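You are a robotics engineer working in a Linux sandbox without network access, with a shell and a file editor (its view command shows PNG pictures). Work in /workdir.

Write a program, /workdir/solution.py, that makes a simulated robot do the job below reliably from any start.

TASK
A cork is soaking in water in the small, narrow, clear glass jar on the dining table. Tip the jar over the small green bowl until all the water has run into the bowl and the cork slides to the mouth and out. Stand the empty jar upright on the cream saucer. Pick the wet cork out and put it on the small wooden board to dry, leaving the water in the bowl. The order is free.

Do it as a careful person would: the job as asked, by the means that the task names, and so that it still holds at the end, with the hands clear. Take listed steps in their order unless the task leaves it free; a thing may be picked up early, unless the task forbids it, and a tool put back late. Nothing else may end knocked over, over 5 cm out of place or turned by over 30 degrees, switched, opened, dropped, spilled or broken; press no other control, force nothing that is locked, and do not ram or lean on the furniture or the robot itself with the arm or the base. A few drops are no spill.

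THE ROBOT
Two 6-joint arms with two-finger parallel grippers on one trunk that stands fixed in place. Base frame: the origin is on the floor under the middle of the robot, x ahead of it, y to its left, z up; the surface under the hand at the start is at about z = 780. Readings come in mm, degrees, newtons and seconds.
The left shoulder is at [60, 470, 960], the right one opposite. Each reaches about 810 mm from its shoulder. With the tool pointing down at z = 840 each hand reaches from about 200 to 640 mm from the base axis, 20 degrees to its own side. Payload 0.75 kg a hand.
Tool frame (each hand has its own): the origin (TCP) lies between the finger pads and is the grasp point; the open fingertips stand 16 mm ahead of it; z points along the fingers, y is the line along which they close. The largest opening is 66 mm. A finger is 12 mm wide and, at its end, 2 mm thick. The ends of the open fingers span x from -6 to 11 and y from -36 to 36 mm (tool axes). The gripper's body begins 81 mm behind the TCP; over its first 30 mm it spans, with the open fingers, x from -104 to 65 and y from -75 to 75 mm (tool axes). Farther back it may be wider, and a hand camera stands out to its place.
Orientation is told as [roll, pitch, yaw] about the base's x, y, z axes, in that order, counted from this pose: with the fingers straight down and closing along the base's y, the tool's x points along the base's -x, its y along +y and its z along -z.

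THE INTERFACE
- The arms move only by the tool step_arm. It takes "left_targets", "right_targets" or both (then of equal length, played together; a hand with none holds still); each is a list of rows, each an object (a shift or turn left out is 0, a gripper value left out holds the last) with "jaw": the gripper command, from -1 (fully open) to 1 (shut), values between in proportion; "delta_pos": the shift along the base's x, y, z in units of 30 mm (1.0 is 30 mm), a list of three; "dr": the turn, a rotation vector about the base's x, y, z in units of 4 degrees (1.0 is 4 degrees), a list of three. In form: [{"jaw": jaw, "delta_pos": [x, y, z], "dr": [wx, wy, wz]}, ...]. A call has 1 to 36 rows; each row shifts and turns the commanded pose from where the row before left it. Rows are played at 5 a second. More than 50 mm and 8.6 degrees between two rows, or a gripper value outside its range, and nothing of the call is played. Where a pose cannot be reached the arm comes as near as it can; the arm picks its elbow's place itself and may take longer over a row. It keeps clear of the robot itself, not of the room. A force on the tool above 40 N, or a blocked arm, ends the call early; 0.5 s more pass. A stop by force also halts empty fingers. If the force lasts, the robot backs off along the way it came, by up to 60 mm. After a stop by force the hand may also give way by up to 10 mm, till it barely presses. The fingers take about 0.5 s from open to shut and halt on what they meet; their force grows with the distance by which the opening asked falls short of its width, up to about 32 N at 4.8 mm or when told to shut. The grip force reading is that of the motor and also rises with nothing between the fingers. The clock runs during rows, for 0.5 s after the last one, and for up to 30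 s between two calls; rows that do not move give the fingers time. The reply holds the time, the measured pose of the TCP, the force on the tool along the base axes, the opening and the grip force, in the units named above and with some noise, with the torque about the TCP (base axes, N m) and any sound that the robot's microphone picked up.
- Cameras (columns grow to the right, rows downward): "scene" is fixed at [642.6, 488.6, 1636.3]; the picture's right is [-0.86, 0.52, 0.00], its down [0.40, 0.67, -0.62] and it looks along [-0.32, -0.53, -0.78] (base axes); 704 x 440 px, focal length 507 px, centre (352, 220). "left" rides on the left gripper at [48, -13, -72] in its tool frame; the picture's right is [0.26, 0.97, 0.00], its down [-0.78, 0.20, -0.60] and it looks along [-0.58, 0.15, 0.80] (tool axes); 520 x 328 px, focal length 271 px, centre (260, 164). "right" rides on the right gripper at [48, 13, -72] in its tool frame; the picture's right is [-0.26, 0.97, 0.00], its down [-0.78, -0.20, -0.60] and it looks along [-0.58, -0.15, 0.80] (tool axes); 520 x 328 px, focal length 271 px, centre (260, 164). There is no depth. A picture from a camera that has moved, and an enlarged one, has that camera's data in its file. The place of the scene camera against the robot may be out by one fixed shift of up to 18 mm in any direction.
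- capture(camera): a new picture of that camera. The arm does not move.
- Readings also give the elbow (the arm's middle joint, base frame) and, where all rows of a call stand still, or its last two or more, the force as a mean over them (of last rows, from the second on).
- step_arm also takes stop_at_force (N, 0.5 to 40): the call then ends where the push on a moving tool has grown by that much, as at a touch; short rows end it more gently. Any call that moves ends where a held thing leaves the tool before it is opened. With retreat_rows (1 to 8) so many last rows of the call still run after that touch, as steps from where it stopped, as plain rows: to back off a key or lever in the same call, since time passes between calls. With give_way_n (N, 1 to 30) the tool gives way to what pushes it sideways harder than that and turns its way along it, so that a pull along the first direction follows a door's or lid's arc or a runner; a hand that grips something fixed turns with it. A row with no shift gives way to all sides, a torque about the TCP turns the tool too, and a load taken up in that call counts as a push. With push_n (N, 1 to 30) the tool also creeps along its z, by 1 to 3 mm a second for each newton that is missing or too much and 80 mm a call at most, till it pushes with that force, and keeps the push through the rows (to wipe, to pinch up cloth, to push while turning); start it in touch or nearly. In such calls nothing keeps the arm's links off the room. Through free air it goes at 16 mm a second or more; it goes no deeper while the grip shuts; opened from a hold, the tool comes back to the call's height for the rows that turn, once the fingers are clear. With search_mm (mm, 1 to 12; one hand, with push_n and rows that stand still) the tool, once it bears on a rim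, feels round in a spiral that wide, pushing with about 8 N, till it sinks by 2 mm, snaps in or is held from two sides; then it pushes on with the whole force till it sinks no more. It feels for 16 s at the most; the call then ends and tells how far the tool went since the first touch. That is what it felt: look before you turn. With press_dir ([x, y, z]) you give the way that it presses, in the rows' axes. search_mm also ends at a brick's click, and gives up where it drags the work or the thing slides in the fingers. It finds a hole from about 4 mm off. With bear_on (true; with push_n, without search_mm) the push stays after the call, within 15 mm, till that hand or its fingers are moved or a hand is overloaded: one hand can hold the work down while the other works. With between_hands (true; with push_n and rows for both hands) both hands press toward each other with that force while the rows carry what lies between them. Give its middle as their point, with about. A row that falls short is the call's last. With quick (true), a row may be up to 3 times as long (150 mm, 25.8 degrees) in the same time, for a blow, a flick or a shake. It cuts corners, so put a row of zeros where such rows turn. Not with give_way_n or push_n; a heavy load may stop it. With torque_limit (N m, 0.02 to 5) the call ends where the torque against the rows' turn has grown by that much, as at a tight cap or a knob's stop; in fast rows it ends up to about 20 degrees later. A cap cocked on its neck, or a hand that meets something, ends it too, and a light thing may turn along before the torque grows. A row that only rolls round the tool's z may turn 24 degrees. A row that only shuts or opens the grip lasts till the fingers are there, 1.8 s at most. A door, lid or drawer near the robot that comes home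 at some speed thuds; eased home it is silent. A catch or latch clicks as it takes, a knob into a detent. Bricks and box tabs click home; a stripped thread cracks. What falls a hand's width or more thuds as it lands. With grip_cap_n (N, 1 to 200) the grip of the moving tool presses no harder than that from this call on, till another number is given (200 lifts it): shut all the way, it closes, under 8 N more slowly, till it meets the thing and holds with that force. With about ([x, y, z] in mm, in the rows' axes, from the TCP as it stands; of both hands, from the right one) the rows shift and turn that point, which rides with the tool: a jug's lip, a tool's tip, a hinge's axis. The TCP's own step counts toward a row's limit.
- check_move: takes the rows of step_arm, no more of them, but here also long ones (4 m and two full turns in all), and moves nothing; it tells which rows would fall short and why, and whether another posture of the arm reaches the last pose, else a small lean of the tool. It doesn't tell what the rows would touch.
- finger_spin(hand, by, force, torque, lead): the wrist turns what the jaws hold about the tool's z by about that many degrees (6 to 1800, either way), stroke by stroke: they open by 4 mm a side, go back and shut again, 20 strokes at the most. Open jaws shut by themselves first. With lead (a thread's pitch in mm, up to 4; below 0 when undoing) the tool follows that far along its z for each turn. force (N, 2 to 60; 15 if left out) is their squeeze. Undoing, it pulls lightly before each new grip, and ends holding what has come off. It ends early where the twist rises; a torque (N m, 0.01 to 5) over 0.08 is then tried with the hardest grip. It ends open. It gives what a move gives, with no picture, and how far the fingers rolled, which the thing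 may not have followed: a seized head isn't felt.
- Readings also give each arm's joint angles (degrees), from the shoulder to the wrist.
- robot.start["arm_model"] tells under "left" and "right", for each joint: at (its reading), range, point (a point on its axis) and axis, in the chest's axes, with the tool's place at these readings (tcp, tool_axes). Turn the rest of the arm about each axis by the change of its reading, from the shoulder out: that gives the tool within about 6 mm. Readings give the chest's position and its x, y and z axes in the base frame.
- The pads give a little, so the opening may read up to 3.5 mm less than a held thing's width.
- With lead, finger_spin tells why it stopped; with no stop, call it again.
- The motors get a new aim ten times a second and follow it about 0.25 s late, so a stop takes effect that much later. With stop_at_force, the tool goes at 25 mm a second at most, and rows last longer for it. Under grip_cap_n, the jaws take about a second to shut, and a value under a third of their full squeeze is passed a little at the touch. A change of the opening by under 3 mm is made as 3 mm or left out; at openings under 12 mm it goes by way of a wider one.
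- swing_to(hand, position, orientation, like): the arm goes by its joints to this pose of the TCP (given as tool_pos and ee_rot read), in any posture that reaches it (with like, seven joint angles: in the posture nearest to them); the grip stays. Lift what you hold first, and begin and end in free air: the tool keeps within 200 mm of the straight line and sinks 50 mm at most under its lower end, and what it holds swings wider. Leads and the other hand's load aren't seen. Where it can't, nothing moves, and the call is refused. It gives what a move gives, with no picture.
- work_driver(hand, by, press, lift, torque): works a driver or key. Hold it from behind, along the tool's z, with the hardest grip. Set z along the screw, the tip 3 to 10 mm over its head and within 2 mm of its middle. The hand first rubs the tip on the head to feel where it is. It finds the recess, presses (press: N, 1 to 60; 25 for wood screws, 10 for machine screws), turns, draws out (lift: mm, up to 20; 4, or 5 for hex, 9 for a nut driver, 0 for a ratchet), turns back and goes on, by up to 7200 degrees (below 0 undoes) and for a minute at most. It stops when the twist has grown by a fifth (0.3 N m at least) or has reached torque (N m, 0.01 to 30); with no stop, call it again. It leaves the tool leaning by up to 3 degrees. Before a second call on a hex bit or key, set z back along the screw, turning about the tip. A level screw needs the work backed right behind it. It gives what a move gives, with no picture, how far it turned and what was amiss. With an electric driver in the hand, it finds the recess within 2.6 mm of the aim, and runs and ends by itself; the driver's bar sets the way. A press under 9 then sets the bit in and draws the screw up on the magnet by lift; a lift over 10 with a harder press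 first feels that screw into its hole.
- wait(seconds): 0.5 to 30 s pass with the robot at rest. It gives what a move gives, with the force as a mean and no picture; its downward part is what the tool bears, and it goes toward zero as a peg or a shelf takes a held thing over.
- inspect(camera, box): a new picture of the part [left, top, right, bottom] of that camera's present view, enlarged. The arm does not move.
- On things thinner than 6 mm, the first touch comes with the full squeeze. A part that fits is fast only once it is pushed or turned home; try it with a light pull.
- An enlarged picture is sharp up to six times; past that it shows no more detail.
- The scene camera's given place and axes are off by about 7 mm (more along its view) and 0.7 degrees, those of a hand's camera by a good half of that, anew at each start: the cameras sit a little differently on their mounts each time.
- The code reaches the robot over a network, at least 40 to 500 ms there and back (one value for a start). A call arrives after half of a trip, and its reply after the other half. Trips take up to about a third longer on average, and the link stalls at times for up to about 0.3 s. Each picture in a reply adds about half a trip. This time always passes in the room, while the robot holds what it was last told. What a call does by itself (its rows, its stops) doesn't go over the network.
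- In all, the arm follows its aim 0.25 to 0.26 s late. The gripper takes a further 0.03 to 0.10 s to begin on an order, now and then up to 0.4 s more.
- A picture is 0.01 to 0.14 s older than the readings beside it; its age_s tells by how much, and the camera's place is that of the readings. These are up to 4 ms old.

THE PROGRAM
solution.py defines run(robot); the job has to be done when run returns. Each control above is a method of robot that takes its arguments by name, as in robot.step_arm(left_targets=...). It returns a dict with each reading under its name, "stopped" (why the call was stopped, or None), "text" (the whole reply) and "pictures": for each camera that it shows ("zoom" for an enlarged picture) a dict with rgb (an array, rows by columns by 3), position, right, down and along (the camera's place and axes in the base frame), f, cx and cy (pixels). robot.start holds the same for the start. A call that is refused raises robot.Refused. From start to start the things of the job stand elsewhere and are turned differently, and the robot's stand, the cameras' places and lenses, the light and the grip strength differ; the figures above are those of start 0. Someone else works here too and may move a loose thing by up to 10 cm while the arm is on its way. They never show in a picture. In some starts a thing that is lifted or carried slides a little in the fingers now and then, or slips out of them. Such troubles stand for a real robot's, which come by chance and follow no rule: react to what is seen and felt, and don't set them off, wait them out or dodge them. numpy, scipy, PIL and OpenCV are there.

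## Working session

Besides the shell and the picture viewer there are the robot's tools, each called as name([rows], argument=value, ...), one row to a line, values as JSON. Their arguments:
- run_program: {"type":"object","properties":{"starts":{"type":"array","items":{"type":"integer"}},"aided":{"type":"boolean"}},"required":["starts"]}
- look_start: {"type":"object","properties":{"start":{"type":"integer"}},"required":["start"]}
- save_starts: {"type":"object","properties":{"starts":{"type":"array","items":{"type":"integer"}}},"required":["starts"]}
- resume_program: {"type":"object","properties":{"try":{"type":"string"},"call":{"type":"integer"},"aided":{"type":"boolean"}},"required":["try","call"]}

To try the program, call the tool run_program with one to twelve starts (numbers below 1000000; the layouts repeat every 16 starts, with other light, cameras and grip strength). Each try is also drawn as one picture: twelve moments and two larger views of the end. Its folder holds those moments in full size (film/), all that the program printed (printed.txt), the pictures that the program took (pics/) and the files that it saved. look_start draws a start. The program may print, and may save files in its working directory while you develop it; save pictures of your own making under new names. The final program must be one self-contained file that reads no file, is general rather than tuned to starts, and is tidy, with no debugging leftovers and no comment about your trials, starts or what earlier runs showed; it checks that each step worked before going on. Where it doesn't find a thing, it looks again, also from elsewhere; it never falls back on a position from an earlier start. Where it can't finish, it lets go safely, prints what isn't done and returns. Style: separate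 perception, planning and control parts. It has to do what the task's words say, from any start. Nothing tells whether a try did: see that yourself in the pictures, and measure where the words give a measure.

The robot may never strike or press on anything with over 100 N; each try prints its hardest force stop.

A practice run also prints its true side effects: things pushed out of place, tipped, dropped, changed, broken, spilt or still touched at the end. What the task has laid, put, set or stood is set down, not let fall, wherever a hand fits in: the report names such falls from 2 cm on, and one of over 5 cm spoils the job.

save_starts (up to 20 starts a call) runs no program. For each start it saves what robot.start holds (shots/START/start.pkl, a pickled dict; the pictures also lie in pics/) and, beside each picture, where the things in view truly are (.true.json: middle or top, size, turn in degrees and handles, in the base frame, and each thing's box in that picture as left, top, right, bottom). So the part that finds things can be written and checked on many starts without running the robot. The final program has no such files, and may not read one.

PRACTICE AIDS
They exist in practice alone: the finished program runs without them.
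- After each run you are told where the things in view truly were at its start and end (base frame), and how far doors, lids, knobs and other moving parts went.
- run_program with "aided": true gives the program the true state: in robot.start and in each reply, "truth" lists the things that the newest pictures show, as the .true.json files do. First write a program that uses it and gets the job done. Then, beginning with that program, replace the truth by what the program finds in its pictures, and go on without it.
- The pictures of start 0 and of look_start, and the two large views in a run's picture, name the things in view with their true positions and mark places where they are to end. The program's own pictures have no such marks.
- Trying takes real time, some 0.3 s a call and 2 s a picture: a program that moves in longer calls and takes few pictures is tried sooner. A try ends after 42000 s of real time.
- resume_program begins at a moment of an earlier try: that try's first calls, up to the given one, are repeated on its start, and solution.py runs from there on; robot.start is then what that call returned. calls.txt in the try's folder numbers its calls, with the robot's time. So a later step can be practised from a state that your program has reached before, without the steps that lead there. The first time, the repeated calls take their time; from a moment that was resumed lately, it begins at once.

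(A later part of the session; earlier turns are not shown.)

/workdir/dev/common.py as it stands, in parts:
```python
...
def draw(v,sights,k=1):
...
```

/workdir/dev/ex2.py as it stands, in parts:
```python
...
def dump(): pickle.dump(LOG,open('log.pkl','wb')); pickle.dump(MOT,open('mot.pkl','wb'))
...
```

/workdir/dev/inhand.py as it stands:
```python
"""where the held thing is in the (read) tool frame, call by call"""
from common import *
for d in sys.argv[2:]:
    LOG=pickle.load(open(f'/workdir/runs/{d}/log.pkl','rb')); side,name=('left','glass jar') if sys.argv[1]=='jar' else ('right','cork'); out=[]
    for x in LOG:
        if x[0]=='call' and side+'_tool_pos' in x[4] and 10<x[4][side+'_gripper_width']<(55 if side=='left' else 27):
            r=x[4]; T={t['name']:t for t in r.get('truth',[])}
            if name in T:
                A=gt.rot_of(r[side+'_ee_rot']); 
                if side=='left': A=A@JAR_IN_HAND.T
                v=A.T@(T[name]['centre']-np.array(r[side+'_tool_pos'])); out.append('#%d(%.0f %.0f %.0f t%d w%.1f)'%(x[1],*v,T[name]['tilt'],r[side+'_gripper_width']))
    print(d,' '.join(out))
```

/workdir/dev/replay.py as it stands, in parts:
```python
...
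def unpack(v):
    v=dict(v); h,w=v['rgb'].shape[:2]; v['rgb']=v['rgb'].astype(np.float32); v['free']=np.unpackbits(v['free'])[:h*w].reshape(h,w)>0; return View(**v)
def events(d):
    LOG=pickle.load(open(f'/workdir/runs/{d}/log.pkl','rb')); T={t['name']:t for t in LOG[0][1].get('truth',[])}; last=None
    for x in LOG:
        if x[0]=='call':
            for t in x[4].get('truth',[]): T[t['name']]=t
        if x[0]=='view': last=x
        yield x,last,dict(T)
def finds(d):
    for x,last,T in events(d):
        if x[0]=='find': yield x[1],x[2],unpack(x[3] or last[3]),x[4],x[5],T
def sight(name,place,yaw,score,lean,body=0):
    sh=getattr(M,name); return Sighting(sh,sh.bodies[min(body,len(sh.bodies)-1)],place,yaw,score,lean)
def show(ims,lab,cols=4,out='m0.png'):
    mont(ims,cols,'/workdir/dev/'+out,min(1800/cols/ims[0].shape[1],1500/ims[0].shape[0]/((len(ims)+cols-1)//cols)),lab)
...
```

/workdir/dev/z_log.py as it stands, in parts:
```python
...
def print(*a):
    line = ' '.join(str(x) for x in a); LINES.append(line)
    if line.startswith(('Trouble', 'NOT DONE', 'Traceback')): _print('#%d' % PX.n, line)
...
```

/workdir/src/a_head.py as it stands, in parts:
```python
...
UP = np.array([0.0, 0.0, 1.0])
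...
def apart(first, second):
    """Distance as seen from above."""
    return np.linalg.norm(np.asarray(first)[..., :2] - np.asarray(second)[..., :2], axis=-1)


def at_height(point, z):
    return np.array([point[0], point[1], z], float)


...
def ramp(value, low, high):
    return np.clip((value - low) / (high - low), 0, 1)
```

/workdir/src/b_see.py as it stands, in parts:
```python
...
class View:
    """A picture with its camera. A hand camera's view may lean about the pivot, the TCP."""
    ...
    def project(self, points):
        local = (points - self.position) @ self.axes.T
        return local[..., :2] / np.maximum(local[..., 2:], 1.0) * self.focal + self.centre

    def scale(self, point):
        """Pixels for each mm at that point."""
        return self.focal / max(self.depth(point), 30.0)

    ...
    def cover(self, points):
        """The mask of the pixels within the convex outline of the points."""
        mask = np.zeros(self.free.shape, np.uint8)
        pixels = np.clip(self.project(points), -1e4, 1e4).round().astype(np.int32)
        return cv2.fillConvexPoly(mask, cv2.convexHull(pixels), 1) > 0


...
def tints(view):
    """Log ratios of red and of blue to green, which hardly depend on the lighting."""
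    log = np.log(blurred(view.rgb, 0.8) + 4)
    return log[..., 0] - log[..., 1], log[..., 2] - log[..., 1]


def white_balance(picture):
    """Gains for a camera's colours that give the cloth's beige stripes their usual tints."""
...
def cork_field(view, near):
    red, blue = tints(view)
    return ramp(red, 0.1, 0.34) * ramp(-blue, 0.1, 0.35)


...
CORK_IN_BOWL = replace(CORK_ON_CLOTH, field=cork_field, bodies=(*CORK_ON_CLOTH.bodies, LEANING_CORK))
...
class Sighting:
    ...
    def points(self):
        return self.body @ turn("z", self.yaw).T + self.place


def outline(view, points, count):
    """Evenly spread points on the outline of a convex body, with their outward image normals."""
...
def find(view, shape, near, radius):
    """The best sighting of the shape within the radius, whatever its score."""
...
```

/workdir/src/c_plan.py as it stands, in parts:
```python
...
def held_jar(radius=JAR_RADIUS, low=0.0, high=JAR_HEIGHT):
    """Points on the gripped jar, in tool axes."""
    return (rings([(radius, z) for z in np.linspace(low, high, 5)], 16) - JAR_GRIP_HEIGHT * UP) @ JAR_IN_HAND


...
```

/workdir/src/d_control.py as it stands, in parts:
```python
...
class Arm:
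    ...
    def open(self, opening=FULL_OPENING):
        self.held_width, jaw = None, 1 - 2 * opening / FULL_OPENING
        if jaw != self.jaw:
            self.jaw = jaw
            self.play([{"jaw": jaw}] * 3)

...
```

View /workdir/dev/m0.png

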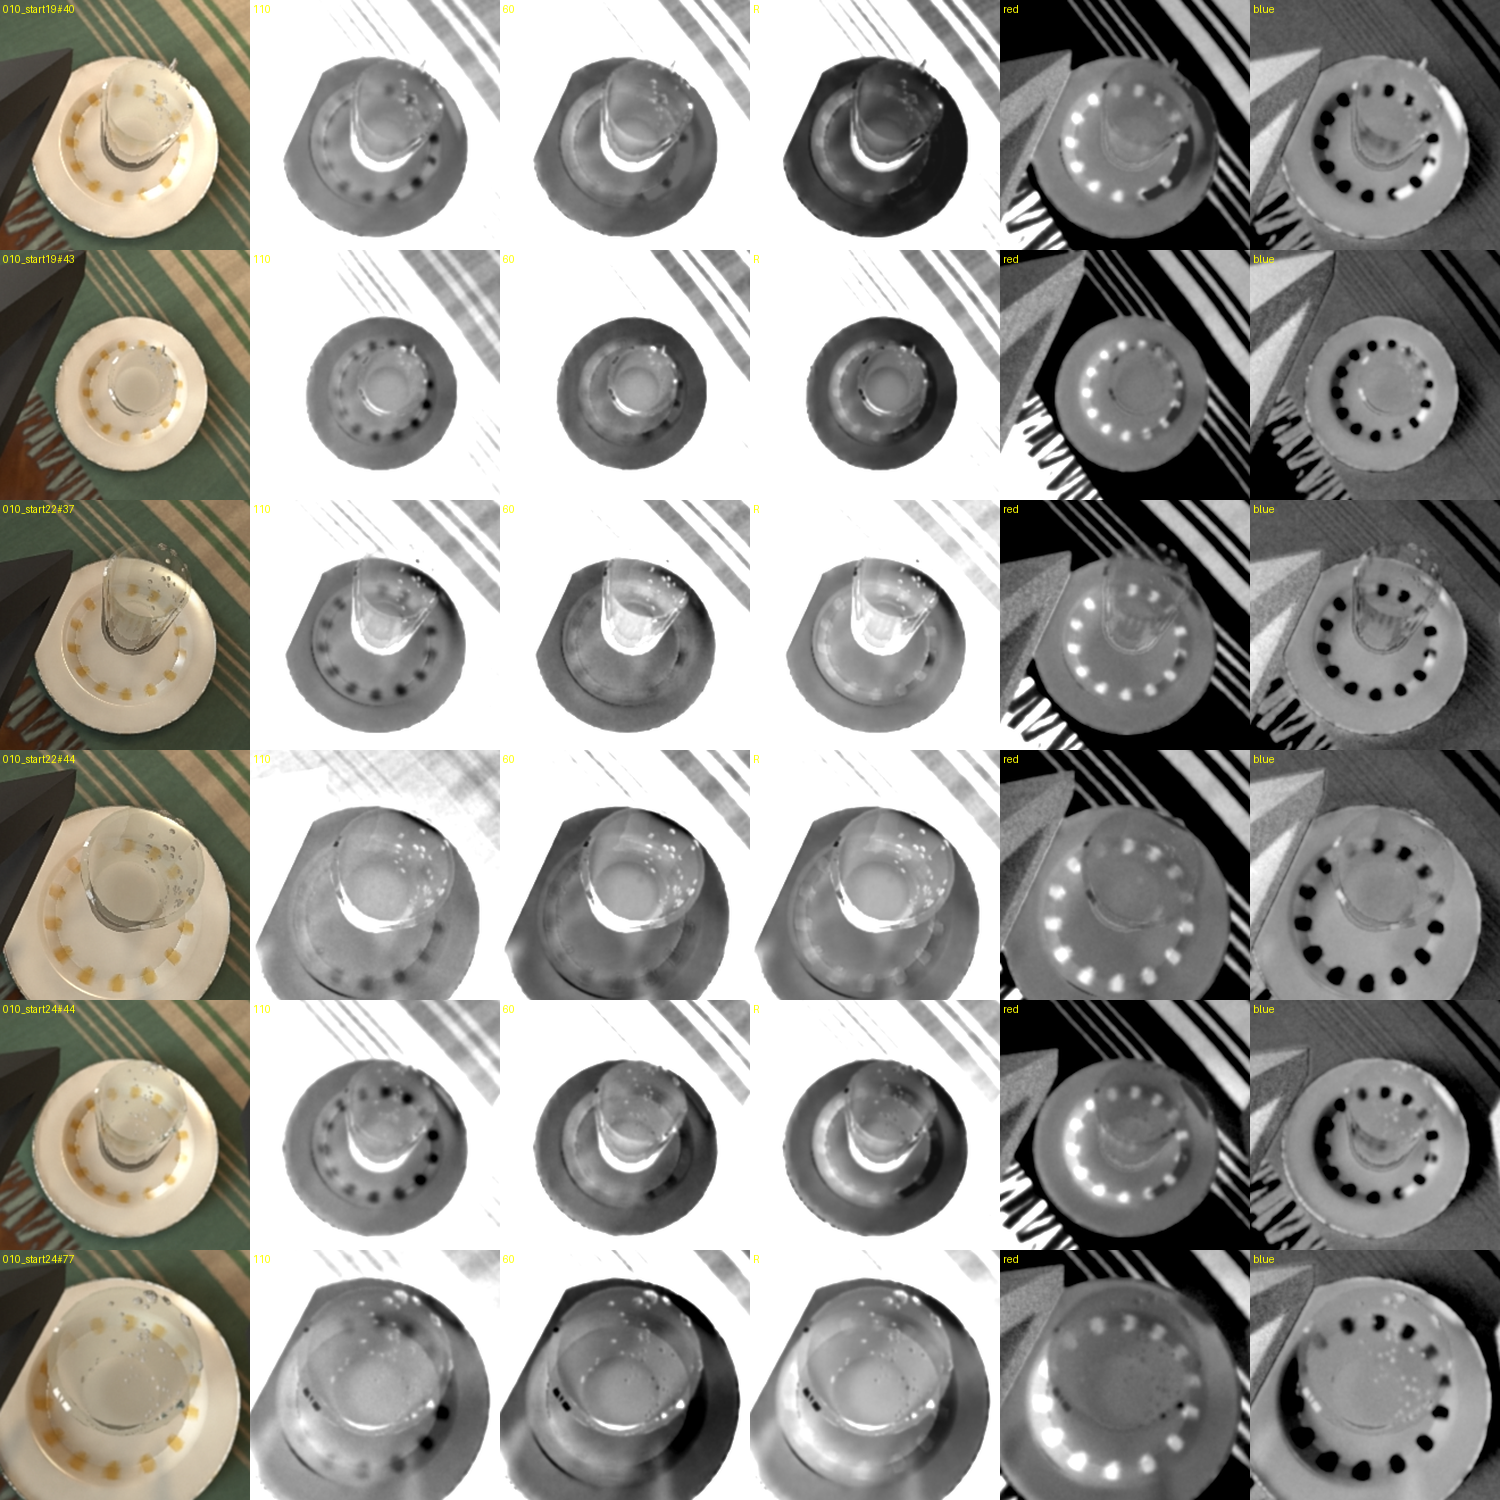

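```bash
cd /workdir/dev; python inhand.py jar $(cd ../runs; ls -d 010*) | cut -c1-420; cat > t_held.py <<'EOF'
from replay import *
ims=[];lab=[]
for d in sys.argv[1:]:
    k=0
    for x,last,T in events(d):
        if x[0]=='view' and x[2]=='left' and x[6] and k<4:
            k+=1; v=unpack(x[3]); p,A=x[4]; im=np.clip((np.clip(v.rgb,0,255)/255)**.8*255,0,255).astype(np.uint8)
            for u in v.project(outline(v,held_jar()@A.T+v.pivot,40)[0]): cv2.circle(im,tuple(u.round().astype(int)),1,(255,0,255),-1)
            ims.append(im); lab.append(f'{d} #{x[1]} tilt {T["glass jar"]["tilt"]}')
show(ims,lab)
EOF
python t_held.py 010_start{17,19,22,29,30}
```

```text
010_start17 #13(2 -15 -18 t0 w46.8) #14(3 -15 -17 t0 w46.8) #16(4 -13 -18 t1 w46.8) #18(9 13 -7 t114 w46.8) #19(1 20 -16 t140 w46.8) #20(3 -14 -18 t1 w46.8) #22(3 -14 -17 t3 w46.8) #27(2 -15 -18 t2 w46.8) #29(3 -16 -18 t2 w46.8) #30(2 -15 -17 t2 w46.8) #31(2 -15 -18 t2 w46.8) #32(2 -16 -18 t2 w46.8) #33(2 -16 -18 t2 w46.8) #34(2 -17 -17 t1 w46.8)
010_start18 #13(-2 5 -19 t1 w47.1) #14(-2 5 -20 t1 w47.1) #16(-2 5 -18 t1 w47.1) #18(-2 5 -19 t1 w47.1) #19(-6 -1 -25 t114 w46.9) #20(-4 -5 -24 t139 w46.9) #21(-2 5 -19 t1 w46.9) #23(-3 6 -20 t1 w46.9) #28(-2 6 -20 t1 w46.9) #30(-2 5 -20 t1 w46.9) #31(-1 5 -20 t1 w46.9) #32(-1 5 -19 t1 w46.9) #33(-1 6 -19 t1 w46.9) #34(-2 6 -19 t1 w46.9) #35(-2 6 -20 t0 w46.9)
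010_start19 #13(-1 0 -20 t0 w46.9) #14(-0 0 -19 t1 w47.3) #16(-1 0 -20 t0 w47.3) #18(-1 -0 -19 t0 w47.3) #19(-1 1 -21 t112 w46.9) #20(-1 0 -20 t138 w46.9) #21(-0 -0 -20 t1 w46.9) #23(-1 -0 -20 t0 w46.9) #28(-0 1 -20 t0 w46.9) #30(-1 0 -20 t0 w46.9) #31(-0 -0 -20 t0 w46.9) #32(-0 0 -20 t0 w46.9) #33(-0 1 -20 t0 w46.9) #34(-1 -0 -20 t0 w46.9) #35(-1 -0 -20 t0 w46.9) #36(-1 0 -20 t0 w46.9) #50(-5 1 -14 t0 w46.6) #51(-5 
010_start20 #13(-1 13 -19 t0 w47.0) #14(-1 13 -19 t1 w47.0) #16(-1 12 -18 t1 w47.0) #18(-1 11 -18 t2 w47.0) #20(-8 -11 -29 t112 w46.8) #21(-3 -18 -22 t138 w46.8) #22(-1 11 -18 t1 w46.8) #24(-1 13 -18 t2 w46.8) #28(-1 13 -18 t1 w46.8) #30(-1 13 -19 t1 w46.8) #32(-1 13 -18 t1 w46.8) #33(-1 14 -18 t1 w46.8) #34(-1 13 -17 t1 w46.8) #35(-1 14 -18 t1 w46.8) #36(-1 14 -18 t1 w46.8) #37(-1 14 -17 t1 w46.8) #38(-0 13 -17 t0 w
010_start22 #12(-2 8 -17 t1 w47.0) #13(-3 9 -17 t1 w47.0) #15(-3 8 -17 t1 w47.0) #17(-8 -5 -27 t111 w47.0) #18(-3 -11 -22 t132 w46.8) #19(0 9 -16 t8 w46.8) #21(-0 10 -17 t8 w46.8) #26(0 9 -16 t8 w46.8) #28(1 9 -16 t8 w46.8) #29(1 10 -16 t8 w46.8) #30(1 10 -16 t8 w46.8) #31(1 10 -16 t8 w46.8) #32(1 9 -16 t8 w46.8) #33(1 10 -15 t7 w46.8) #47(18 10 -16 t0 w47.2) #48(18 11 -16 t0 w47.2) #50(18 11 -17 t0 w47.2) #52(17 10 
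010_start23 #14(-14 9 -20 t0 w46.5) #15(-16 10 -21 t1 w46.5) #17(-13 8 -20 t2 w46.2) #19(-12 7 -19 t2 w46.2) #21(-19 2 -31 t108 w45.8) #22(-20 -3 -33 t132 w45.8) #23(-9 7 -21 t11 w45.8) #25(-10 12 -20 t12 w45.8) #29(-10 10 -20 t12 w45.8) #31(-9 10 -20 t12 w45.8) #33(-9 10 -19 t12 w45.8) #34(-8 9 -19 t12 w45.8) #35(-9 9 -18 t12 w45.8) #36(-8 8 -19 t12 w45.8) #37(-8 7 -18 t12 w45.8)
010_start24 #17(-1 3 -24 t1 w46.6) #18(-1 3 -24 t1 w46.6) #20(-2 2 -23 t1 w46.6) #22(-1 2 -23 t1 w46.6) #23(-3 -1 -24 t92 w46.6) #24(0 -4 -21 t138 w46.6) #25(-2 2 -25 t45 w46.6) #26(-0 2 -22 t1 w46.6) #28(-1 2 -23 t0 w46.6) #33(-2 2 -24 t1 w46.6) #35(-1 4 -24 t1 w46.6) #36(-1 3 -24 t1 w46.6) #37(-1 4 -24 t1 w46.6) #38(-1 3 -24 t1 w46.6) #39(-1 4 -24 t1 w46.6) #40(-1 3 -23 t1 w46.6) #53(-0 3 -18 t0 w46.6) #54(-0 3 -17
010_start25 #12(-4 8 -13 t0 w46.5) #13(-3 6 -14 t1 w46.5) #15(-1 6 -14 t0 w46.5) #17(-1 -5 -16 t112 w46.5) #18(3 -6 -10 t135 w46.5) #19(-1 5 -12 t3 w46.5) #21(-3 6 -11 t3 w46.5) #26(-4 6 -11 t2 w46.5) #28(-4 6 -10 t2 w46.5) #29(-3 6 -11 t2 w46.5) #30(-3 6 -10 t2 w46.5) #31(-3 7 -10 t2 w46.5) #32(-3 7 -10 t2 w46.5) #33(-3 7 -10 t2 w46.5) #34(-3 6 -10 t2 w46.5) #35(-3 7 -10 t2 w46.5) #36(-3 7 -10 t3 w46.5) #37(-3 6 -9 
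010_start26 #12(-5 -10 -14 t1 w46.8) #13(-4 -9 -14 t1 w46.8) #15(-2 -10 -14 t1 w46.8) #17(-3 11 -10 t115 w46.8) #18(-8 13 -17 t141 w46.8) #19(-3 -9 -14 t1 w46.8) #21(-4 -8 -14 t1 w46.8) #25(-4 -8 -14 t1 w46.8) #27(-4 -8 -14 t1 w46.8) #29(-4 -9 -14 t1 w46.8) #30(-4 -9 -14 t1 w46.8) #31(-4 -9 -14 t1 w46.8) #32(-4 -9 -15 t1 w46.8) #33(-4 -10 -14 t1 w46.8) #34(-4 -10 -14 t1 w46.8) #35(-5 -10 -15 t0 w46.8)
010_start28 #13(-1 -7 -22 t1 w47.2) #14(-1 -6 -21 t2 w47.2) #16(-1 -6 -23 t1 w47.2) #18(3 5 -15 t114 w47.2) #19(-1 10 -20 t139 w47.2) #20(-1 -6 -22 t2 w47.2) #22(-1 -7 -21 t0 w47.2) #26(-1 -7 -20 t1 w47.2) #28(-1 -7 -20 t1 w47.2) #30(-1 -7 -21 t1 w47.2) #31(-2 -8 -20 t0 w47.2) #32(-1 -8 -20 t0 w47.2) #33(-2 -7 -20 t1 w47.2) #34(-1 -8 -20 t1 w47.2) #35(-1 -8 -21 t1 w47.2) #36(-2 -8 -20 t0 w47.2)
010_start29 #13(-3 14 -21 t1 w47.0) #14(-4 14 -22 t1 w47.0) #16(-4 13 -20 t1 w47.0) #18(-3 12 -19 t1 w47.0) #19(-8 -12 -28 t112 w46.8) #20(-2 -18 -21 t137 w46.8) #21(-1 12 -21 t8 w46.8) #23(-0 14 -26 t10 w46.8) #27(-0 14 -26 t11 w46.8) #29(-0 14 -25 t11 w46.8) #31(0 15 -25 t11 w46.8) #32(-0 15 -25 t11 w46.8) #33(1 15 -25 t11 w46.8) #34(0 15 -25 t10 w46.8)
010_start30 #13(9 8 -23 t0 w47.5) #14(10 7 -22 t1 w47.5) #16(7 8 -22 t1 w47.5) #18(7 8 -21 t2 w47.5) #19(8 -13 -26 t110 w47.3) #20(16 -17 -16 t133 w47.3) #21(9 8 -21 t1 w47.3) #23(9 7 -24 t1 w47.3) #28(8 6 -24 t0 w47.3) #30(8 8 -24 t1 w47.3) #31(8 9 -24 t1 w47.3) #32(8 8 -24 t1 w47.3) #33(8 9 -24 t1 w47.3) #34(8 8 -24 t1 w47.3) #35(8 9 -24 t1 w47.3) #36(7 10 -25 t1 w47.3)
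```

View /workdir/dev/m0.png

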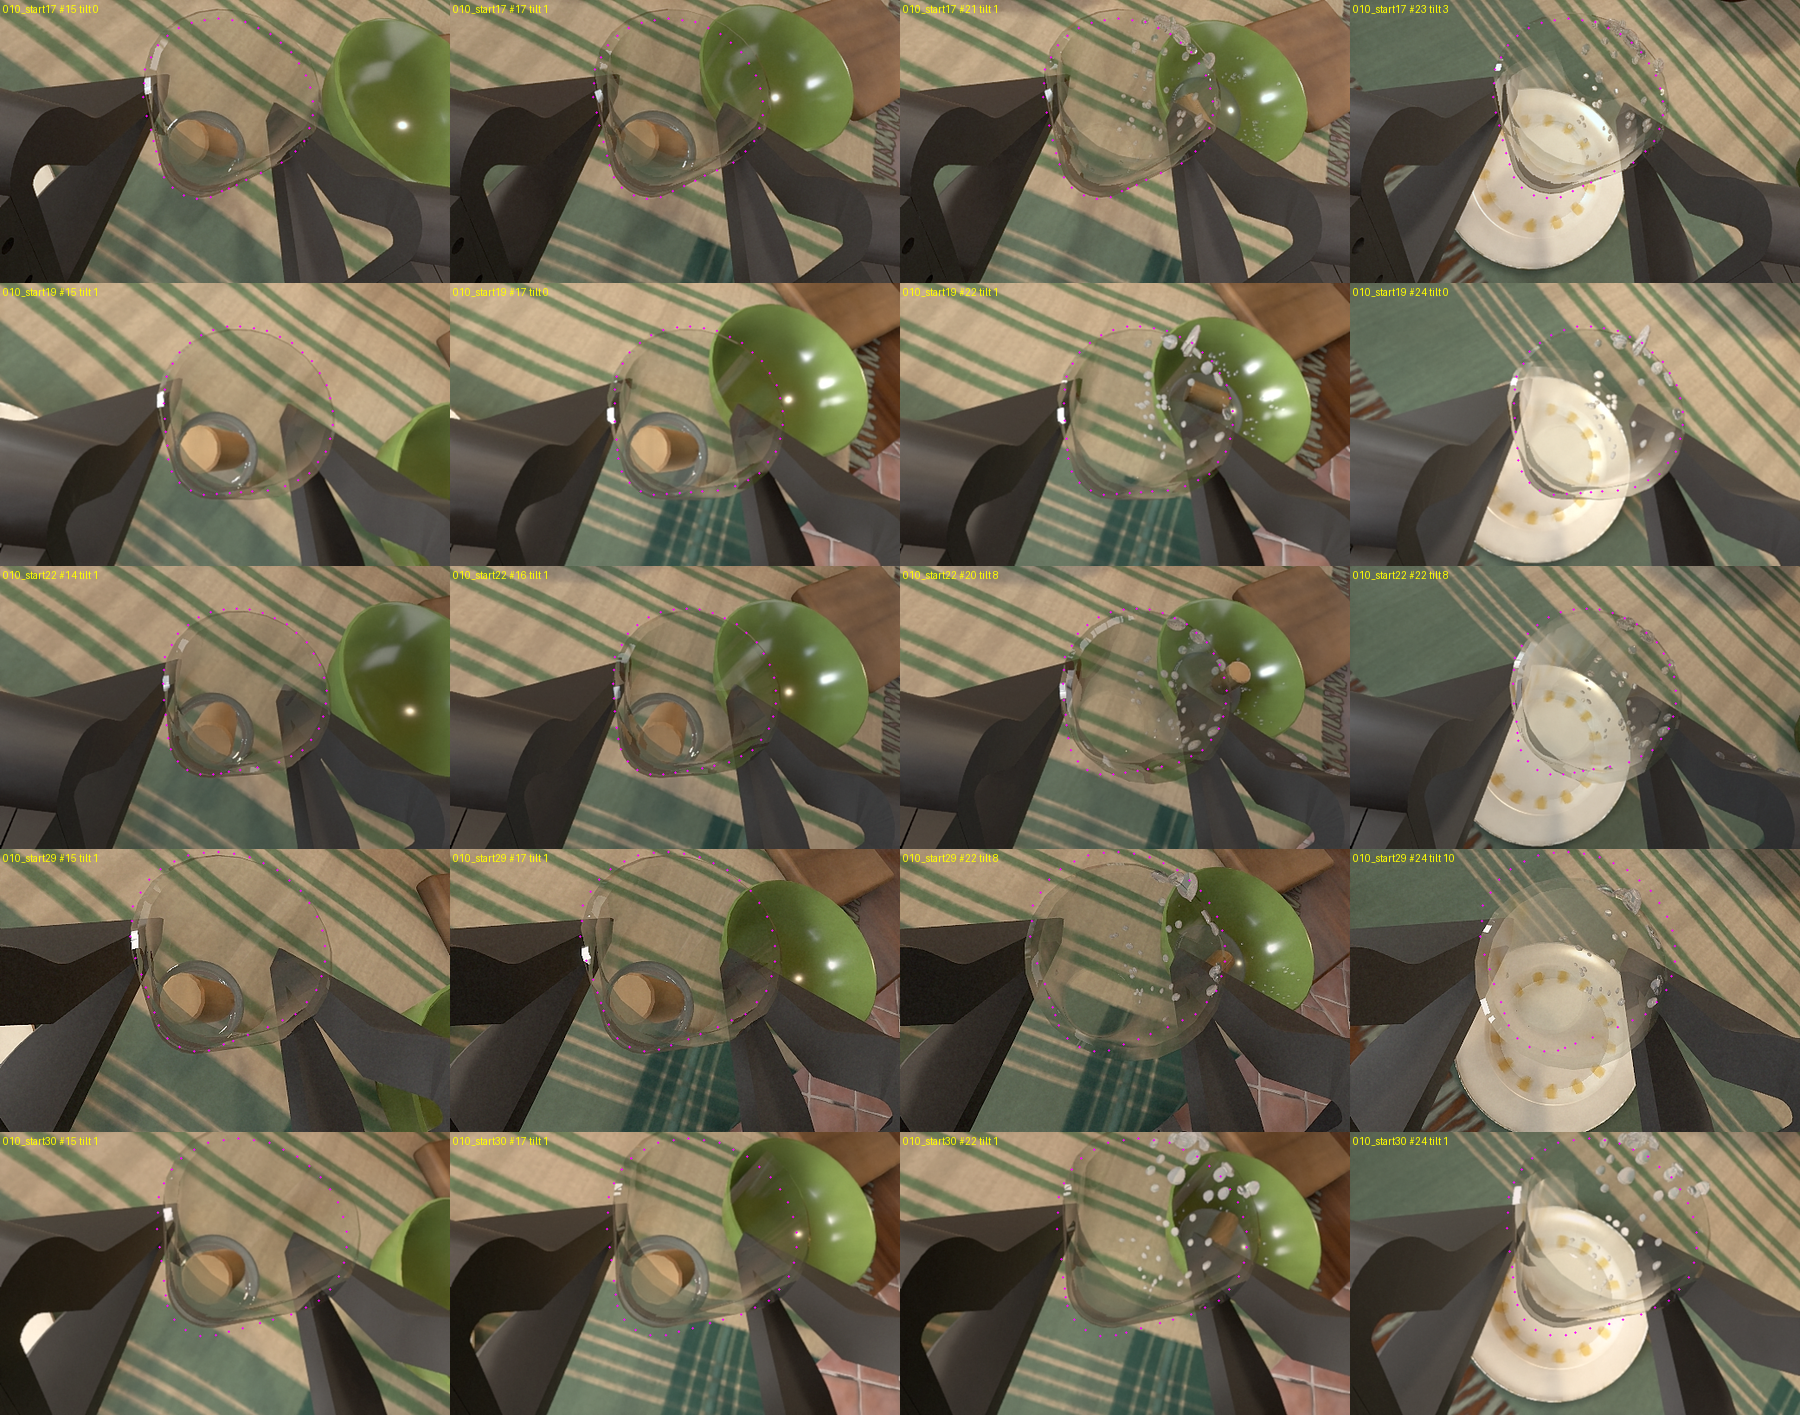

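```bash
cd /workdir/dev; cat > t_cork.py <<'EOF'
from replay import *
ims=[];lab=[]; redo=sys.argv[1].endswith('+'); want=sys.argv[1].strip('+').split(',')
for d in sys.argv[2:]:
    out=[]
    for n,name,v,(near,radius,a,k),(place,yaw,score,lean,*rest),T in finds(d):
        if name not in want: continue
        s=sight(name,place,yaw,score,lean,*rest)
        if redo: s=find(v,s.shape,near,radius)
        bi=[i for i,b in enumerate(s.shape.bodies) if b is s.body][0]
        out.append('#%d %.2f>%.2f b%d y%3.0f d%.0f'%(n,score,s.score,bi,s.yaw%360,apart(s.place,place)))
        v.rgb=(np.clip(v.rgb,0,255)/255)**.7*255
        im=draw(v,[s],2); c=(v.project(s.place+12*UP)*2).astype(int); h=int(max(60,80*v.scale(s.place))); im=np.pad(im,((400,400),(400,400),(0,0)))
        ims.append(cv2.resize(im[c[1]+400-h:c[1]+400+h,c[0]+400-h:c[0]+400+h],(200,200),interpolation=cv2.INTER_AREA)); lab.append(f'{d[:3]}_{d[9:]} #{n} b{bi} {s.score:.2f} t{T["cork"]["tilt"]}')
    print(d,'tilt',T['cork']['tilt'],' | '.join(out))
show(ims,lab,9)
EOF
python t_cork.py CORK_IN_BOWL $(cd ../runs; ls -d 010*)
```

```text
010_start17 tilt 90 #48 0.75>0.75 b0 y358 d0 | #50 0.79>0.79 b0 y359 d0 | #53 0.76>0.76 b0 y180 d0
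010_start18 tilt 90 #49 0.85>0.85 b3 y198 d0 | #51 0.83>0.83 b1 y  3 d0 | #54 0.64>0.64 b1 y 17 d0
010_start19 tilt 90 #78 0.86>0.86 b3 y222 d0 | #80 0.88>0.88 b3 y222 d0 | #83 0.86>0.86 b3 y223 d0
010_start20 tilt 90 #52 0.82>0.82 b0 y167 d0 | #54 0.82>0.82 b3 y167 d0 | #57 0.83>0.83 b3 y163 d0
010_start22 tilt 180 #100 0.49>0.49 b1 y  5 d0 | #132 0.49>0.49 b2 y359 d0
010_start23 tilt 90 #51 0.89>0.89 b3 y240 d0 | #53 0.90>0.90 b3 y242 d0 | #56 0.84>0.84 b3 y243 d0
010_start24 tilt 180 #141 0.85>0.85 b2 y  1 d0 | #143 0.87>0.87 b2 y358 d0 | #146 0.76>0.76 b2 y360 d0
010_start25 tilt 90 #51 0.84>0.84 b0 y186 d0 | #53 0.88>0.88 b3 y188 d0 | #56 0.88>0.88 b3 y186 d0
010_start26 tilt 90 #49 0.84>0.84 b3 y192 d0 | #51 0.79>0.79 b0 y189 d0 | #54 0.76>0.76 b0 y189 d0
010_start28 tilt 90 #50 0.82>0.82 b3 y201 d0 | #52 0.93>0.93 b3 y196 d0 | #55 0.91>0.91 b3 y193 d0
010_start29 tilt 90 #48 0.78>0.78 b0 y102 d0 | #50 0.77>0.77 b3 y281 d0 | #53 0.74>0.74 b3 y279 d0
010_start30 tilt 90 #50 0.65>0.65 b0 y295 d0 | #52 0.66>0.66 b3 y291 d0 | #55 0.60>0.60 b3 y289 d0
```

View /workdir/dev/m0.png

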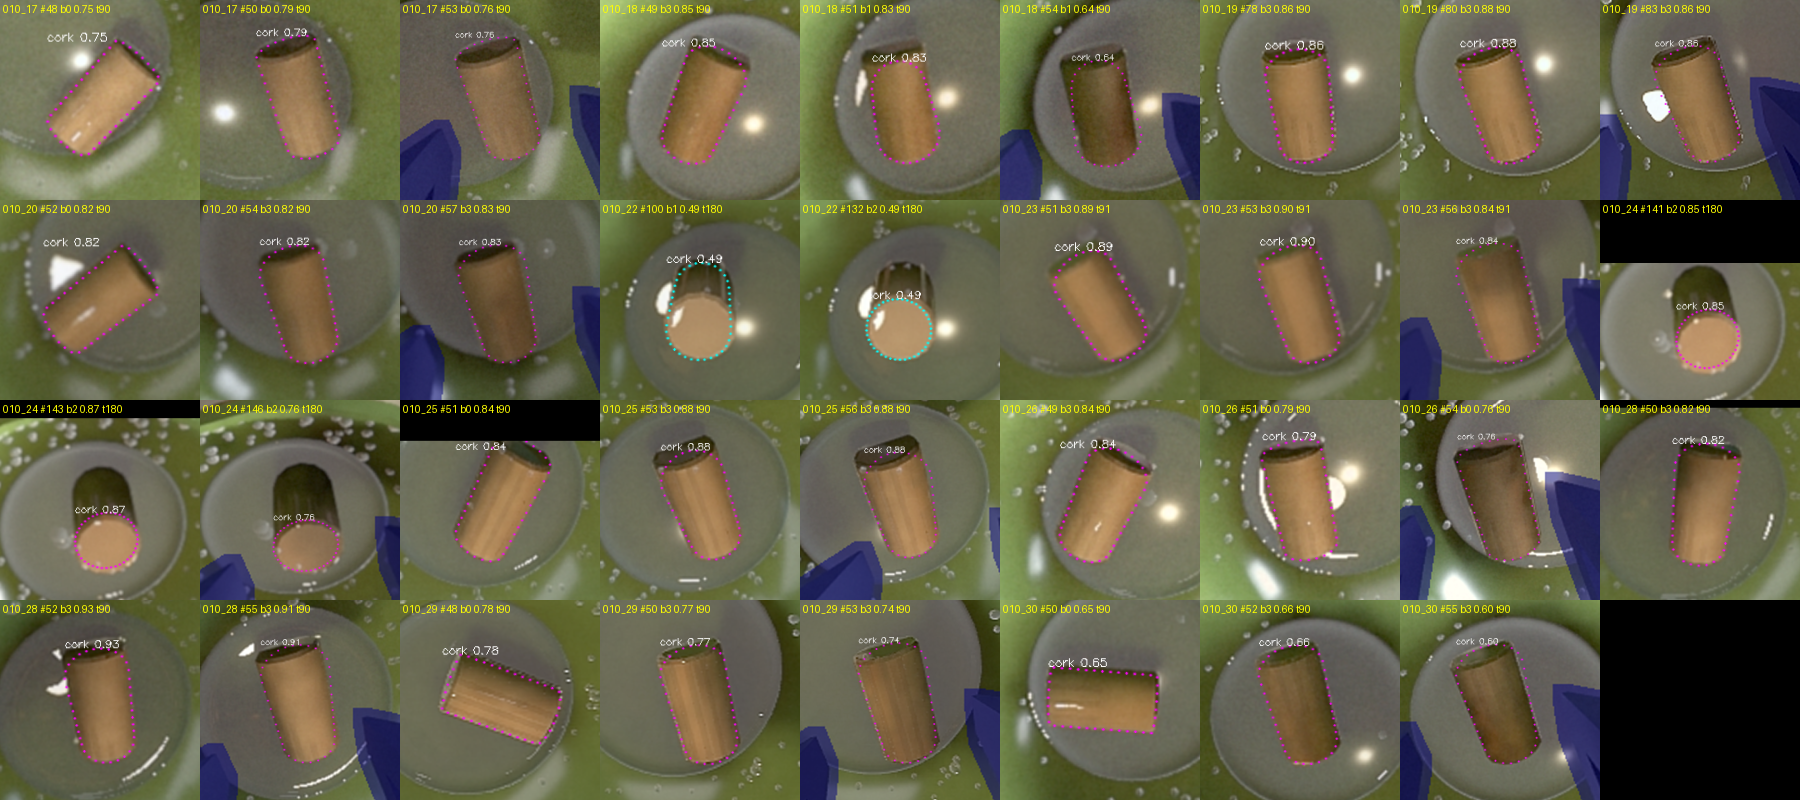

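```bash
cd /workdir/dev; cat > t_cf.py <<'EOF'
from replay import *
C=[]
for d in sorted(os.listdir('../runs')):
    if not d.startswith(('005','010','011','012')): continue
    L=pickle.load(open(f'/workdir/runs/{d}/log.pkl','rb')); g=white_balance(L[0][1]['pictures']['right']) if d<'010' else 1.
    for n,name,v,(near,radius,a,k),(place,yaw,score,lean,*rest),T in finds(d):
        if name=='CORK_IN_BOWL' and apart(T['cork']['centre'],T['bowl']['centre'])<60:
            v.rgb=v.rgb*g; C.append((d,n,v,near,radius,place,score,T['cork'],T['bowl']))
pickle.dump([(c[0],c[1],c[2].__dict__)+c[3:] for c in C],open('corks.pkl','wb')); print(len(C),[(c[0],c[1]) for c in C if c[7]['tilt'] not in(89,90,91)])
EOF
python t_cf.py; cat > t_cf2.py <<'EOF'
from replay import *
C=[(c[0],c[1],View(**c[2]))+c[3:] for c in pickle.load(open('corks.pkl','rb'))]
g=lambda f,lo,hi:np.repeat((ramp(f,lo,hi)*255).astype(np.uint8)[...,None],3,2); ims=[];lab=[]
pick=[c for c in C if (c[0][:3]+c[0][9:],c[1]) in(('01018',54),('01022',100),('01024',146),('01030',55),('01026',54),('01029',48))]+[c for c in C if c[0][:3]+c[0][9:] in('00525','00528')][:30:4][:6]
for d,n,v,near,radius,place,score,ct,bt in pick:
    c=v.project(place+12*UP).astype(int)+200; h=int(45*v.scale(place)); cut=lambda im:cv2.resize(np.pad(im,((200,200),(200,200),(0,0)))[c[1]-h:c[1]+h,c[0]-h:c[0]+h],(200,200))
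    r,b=tints(v); ims+=[cut(((np.clip(v.rgb,0,255)/255)**.7*255).astype(np.uint8)),cut(g(r,-.3,.4)),cut(g(-b,0,1)),cut(g(cork_field(v,near),0,1))]; lab+=[f'{d}#{n}','red -.3...4','-blue 0..1','field']
show(ims,lab,8)
EOF
python t_cf2.py
```

```text
83 [('005_start21', 105), ('005_start21', 107), ('005_start21', 110), ('005_start25', 40), ('005_start25', 42), ('005_start25', 45), ('005_start25', 53), ('005_start25', 55), ('005_start25', 58), ('005_start25', 66), ('005_start25', 68), ('005_start25', 71), ('005_start25', 79), ('005_start25', 81), ('005_start25', 84), ('005_start25', 92), ('005_start25', 94), ('005_start25', 97), ('005_start25', 105), ('005_start25', 107), ('005_start25', 110), ('005_start28', 47), ('005_start28', 49), ('005_start28', 52), ('010_start22', 100), ('010_start22', 132), ('010_start24', 141), ('010_start24', 143), ('010_start24', 146)]
```

View /workdir/dev/m0.png

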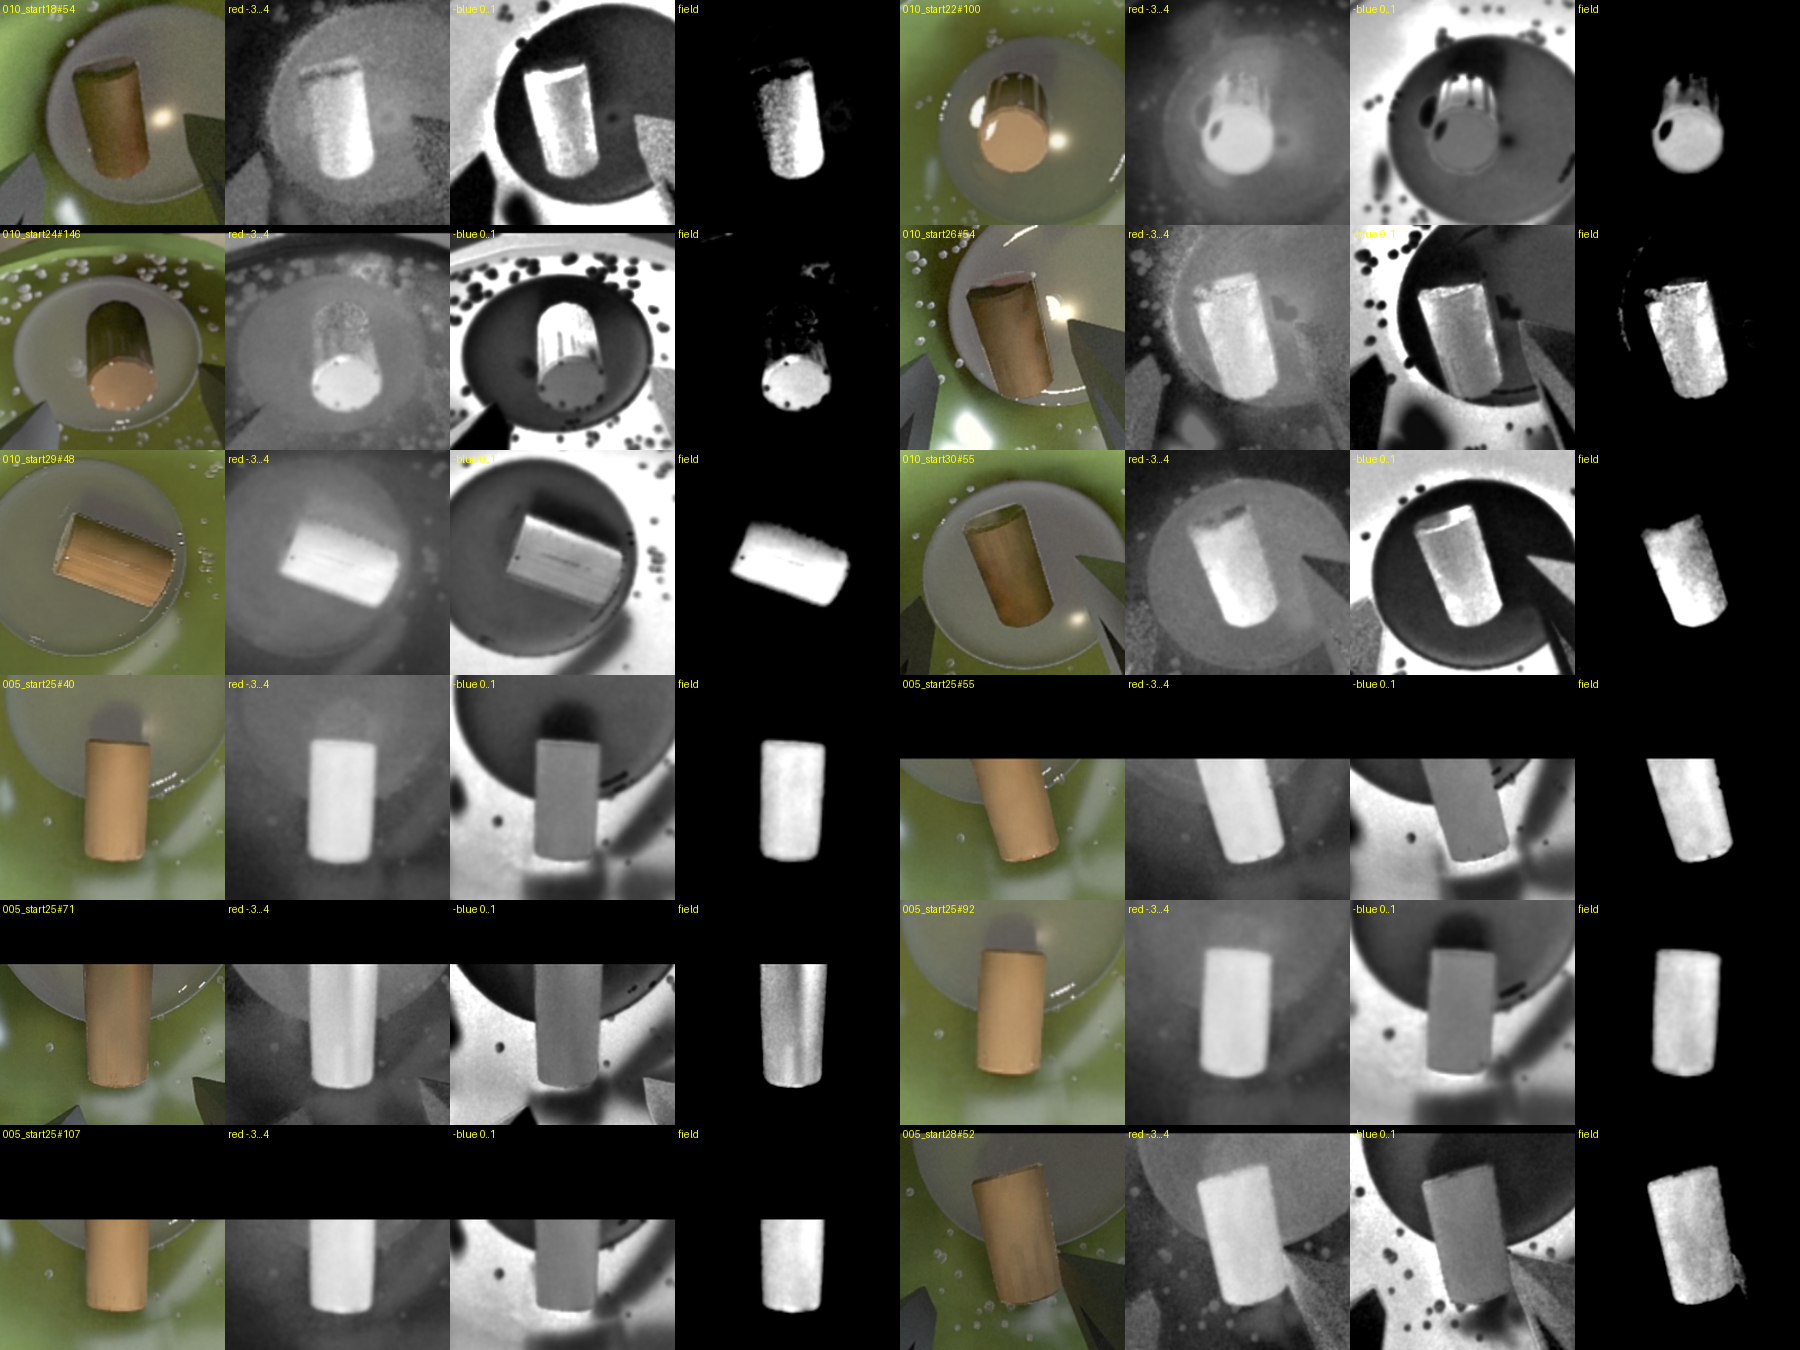

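```bash
cd /workdir/dev; cat > t_cf3.py <<'EOF'
from replay import *
from multiprocessing import Pool
C=[(c[0],c[1],View(**c[2]))+c[3:] for c in pickle.load(open('corks.pkl','rb'))]
C=[c for c in C if not(c[0]=='005_start25' and c[1] not in(40,53,92))]
def f1(v,near):
    r,b=tints(v); return np.maximum(ramp(r,.1,.28)*ramp(-b,.1,.3),ramp(r,-.08,.03)*ramp(-b,.3,.55))
def f2(v,near):
    r,b=tints(v); return ramp(r,-.08,.04)*ramp(r-b,.3,.6)
def f3(v,near):
    r,b=tints(v); return ramp(r,-.1,.1)*ramp(r-b,.25,.65)
F=[cork_field,f1,f2,f3]
def one(i):
    d,n,v,near,radius,place,score,ct,bt=C[i]; out=[]; near=at_height(near,786)
    for f in F:
        sh=replace(CORK_IN_BOWL,field=f); sc=[find(v,replace(sh,bodies=(b,)),near,radius) for b in sh.bodies]; s=max(sc,key=lambda s:s.score)
        m=cv2.dilate(v.cover(s.points()).astype(np.uint8),np.ones((15,15)))>0
        out.append([x.score for x in sc]+[find(replace(v,free=v.free&~m),sh,near,50).score])
    return out
R=np.array(Pool(2).map(one,range(len(C)))); np.set_printoptions(precision=2)
kind=np.array([0 if 85<c[7]['tilt']<95 else 1 if c[7]['tilt'] in(0,180) else 3 for c in C])
for k,f in enumerate(F):
    print(f.__name__,'best: min',np.sort(R[:,k,:4].max(1))[:4],'false',np.sort(R[:,k,4])[-4:])
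    for t in(0,1,3): print('    true',t,'picked',np.bincount(R[kind==t,k,:4].argmax(1),minlength=4),'mean scores',R[kind==t,k,:4].mean(0))
EOF
time python t_cf3.py
```

```text
cork_field best: min [0.53 0.53 0.61 0.62] false [0.21 0.23 0.3  0.75]
    true 0 picked [19  2  2 31] mean scores [0.77 0.56 0.62 0.78]
    true 1 picked [0 0 8 0] mean scores [0.39 0.52 0.72 0.41]
    true 3 picked [0 0 0 6] mean scores [0.77 0.57 0.54 0.81]
f1 best: min [0.62 0.69 0.71 0.75] false [0.38 0.43 0.45 0.65]
    true 0 picked [38  0  0 16] mean scores [0.92 0.59 0.65 0.89]
    true 1 picked [0 8 0 0] mean scores [0.58 0.85 0.61 0.64]
    true 3 picked [1 0 0 5] mean scores [0.75 0.65 0.64 0.86]
f2 best: min [0.71 0.73 0.73 0.76] false [0.38 0.4  0.5  0.62]
    true 0 picked [26  0  0 28] mean scores [0.88 0.59 0.65 0.89]
    true 1 picked [0 8 0 0] mean scores [0.57 0.91 0.62 0.63]
    true 3 picked [0 0 0 6] mean scores [0.7  0.68 0.62 0.87]
f3 best: min [0.71 0.75 0.75 0.77] false [0.28 0.29 0.46 0.52]
    true 0 picked [20  0  0 34] mean scores [0.87 0.59 0.63 0.87]
    true 1 picked [0 8 0 0] mean scores [0.56 0.87 0.62 0.59]
    true 3 picked [0 0 0 6] mean scores [0.71 0.67 0.63 0.88]
real	2m34.078s
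user	4m48.425s
sys	0m1.767s
```

```bash
cd /workdir/dev; python t_cork.py CORK_ON_BOARD $(cd ../runs; ls -d 010*); cp m0.png m1.png; python replay.py BOARD 010_start{17,19,20,22,24,25,26,28,29,30}; grep -h "share" ../runs/010*/log.txt | awk '{print $3,$4}' | sort | uniq | tr '\n' ' '
```

```text
010_start17 tilt 90 #43 0.45>0.45 b2 y356 d0 | #76 0.88>0.88 b0 y  0 d0
010_start18 tilt 90 #44 0.42>0.42 b2 y356 d0 | #79 0.69>0.69 b1 y356 d0
010_start19 tilt 90 #73 0.45>0.45 b2 y  8 d0 | #107 0.82>0.82 b0 y 43 d0
010_start20 tilt 90 #47 0.42>0.42 b2 y  1 d0 | #82 0.82>0.82 b0 y169 d0
010_start22 tilt 180 #95 0.42>0.42 b2 y  7 d0 | #127 0.42>0.42 b0 y219 d0
010_start23 tilt 90 #46 0.47>0.47 b2 y 12 d0 | #80 0.89>0.89 b0 y 63 d0
010_start24 tilt 180 #136 0.38>0.38 b0 y360 d0 | #170 0.75>0.75 b2 y360 d0
010_start25 tilt 90 #46 0.41>0.41 b2 y  3 d0 | #81 0.89>0.89 b0 y193 d0
010_start26 tilt 90 #44 0.48>0.48 b2 y  6 d0 | #81 0.98>0.98 b0 y187 d0
010_start28 tilt 90 #45 0.43>0.43 b2 y358 d0 | #80 0.88>0.88 b0 y194 d0
010_start29 tilt 90 #43 0.45>0.45 b2 y360 d0 | #78 0.93>0.93 b0 y284 d0
010_start30 tilt 90 #45 0.52>0.52 b2 y  8 d0 | #79 0.79>0.79 b0 y105 d0
cork_field 0.002 cork_field 0.005 cork_field 0.007 cork_field 0.008 cork_field 0.012 cork_field 0.015 cork_field 0.018 cork_field 0.027 cork_field 0.039 cork_field 0.042 cork_field 0.043 plank_field 0.895 plank_field 0.898 plank_field 0.902 plank_field 0.905 plank_field 0.962 plank_field 0.971 plank_field 0.978 plank_field 0.990 plank_field 0.991 plank_field 0.994 
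```

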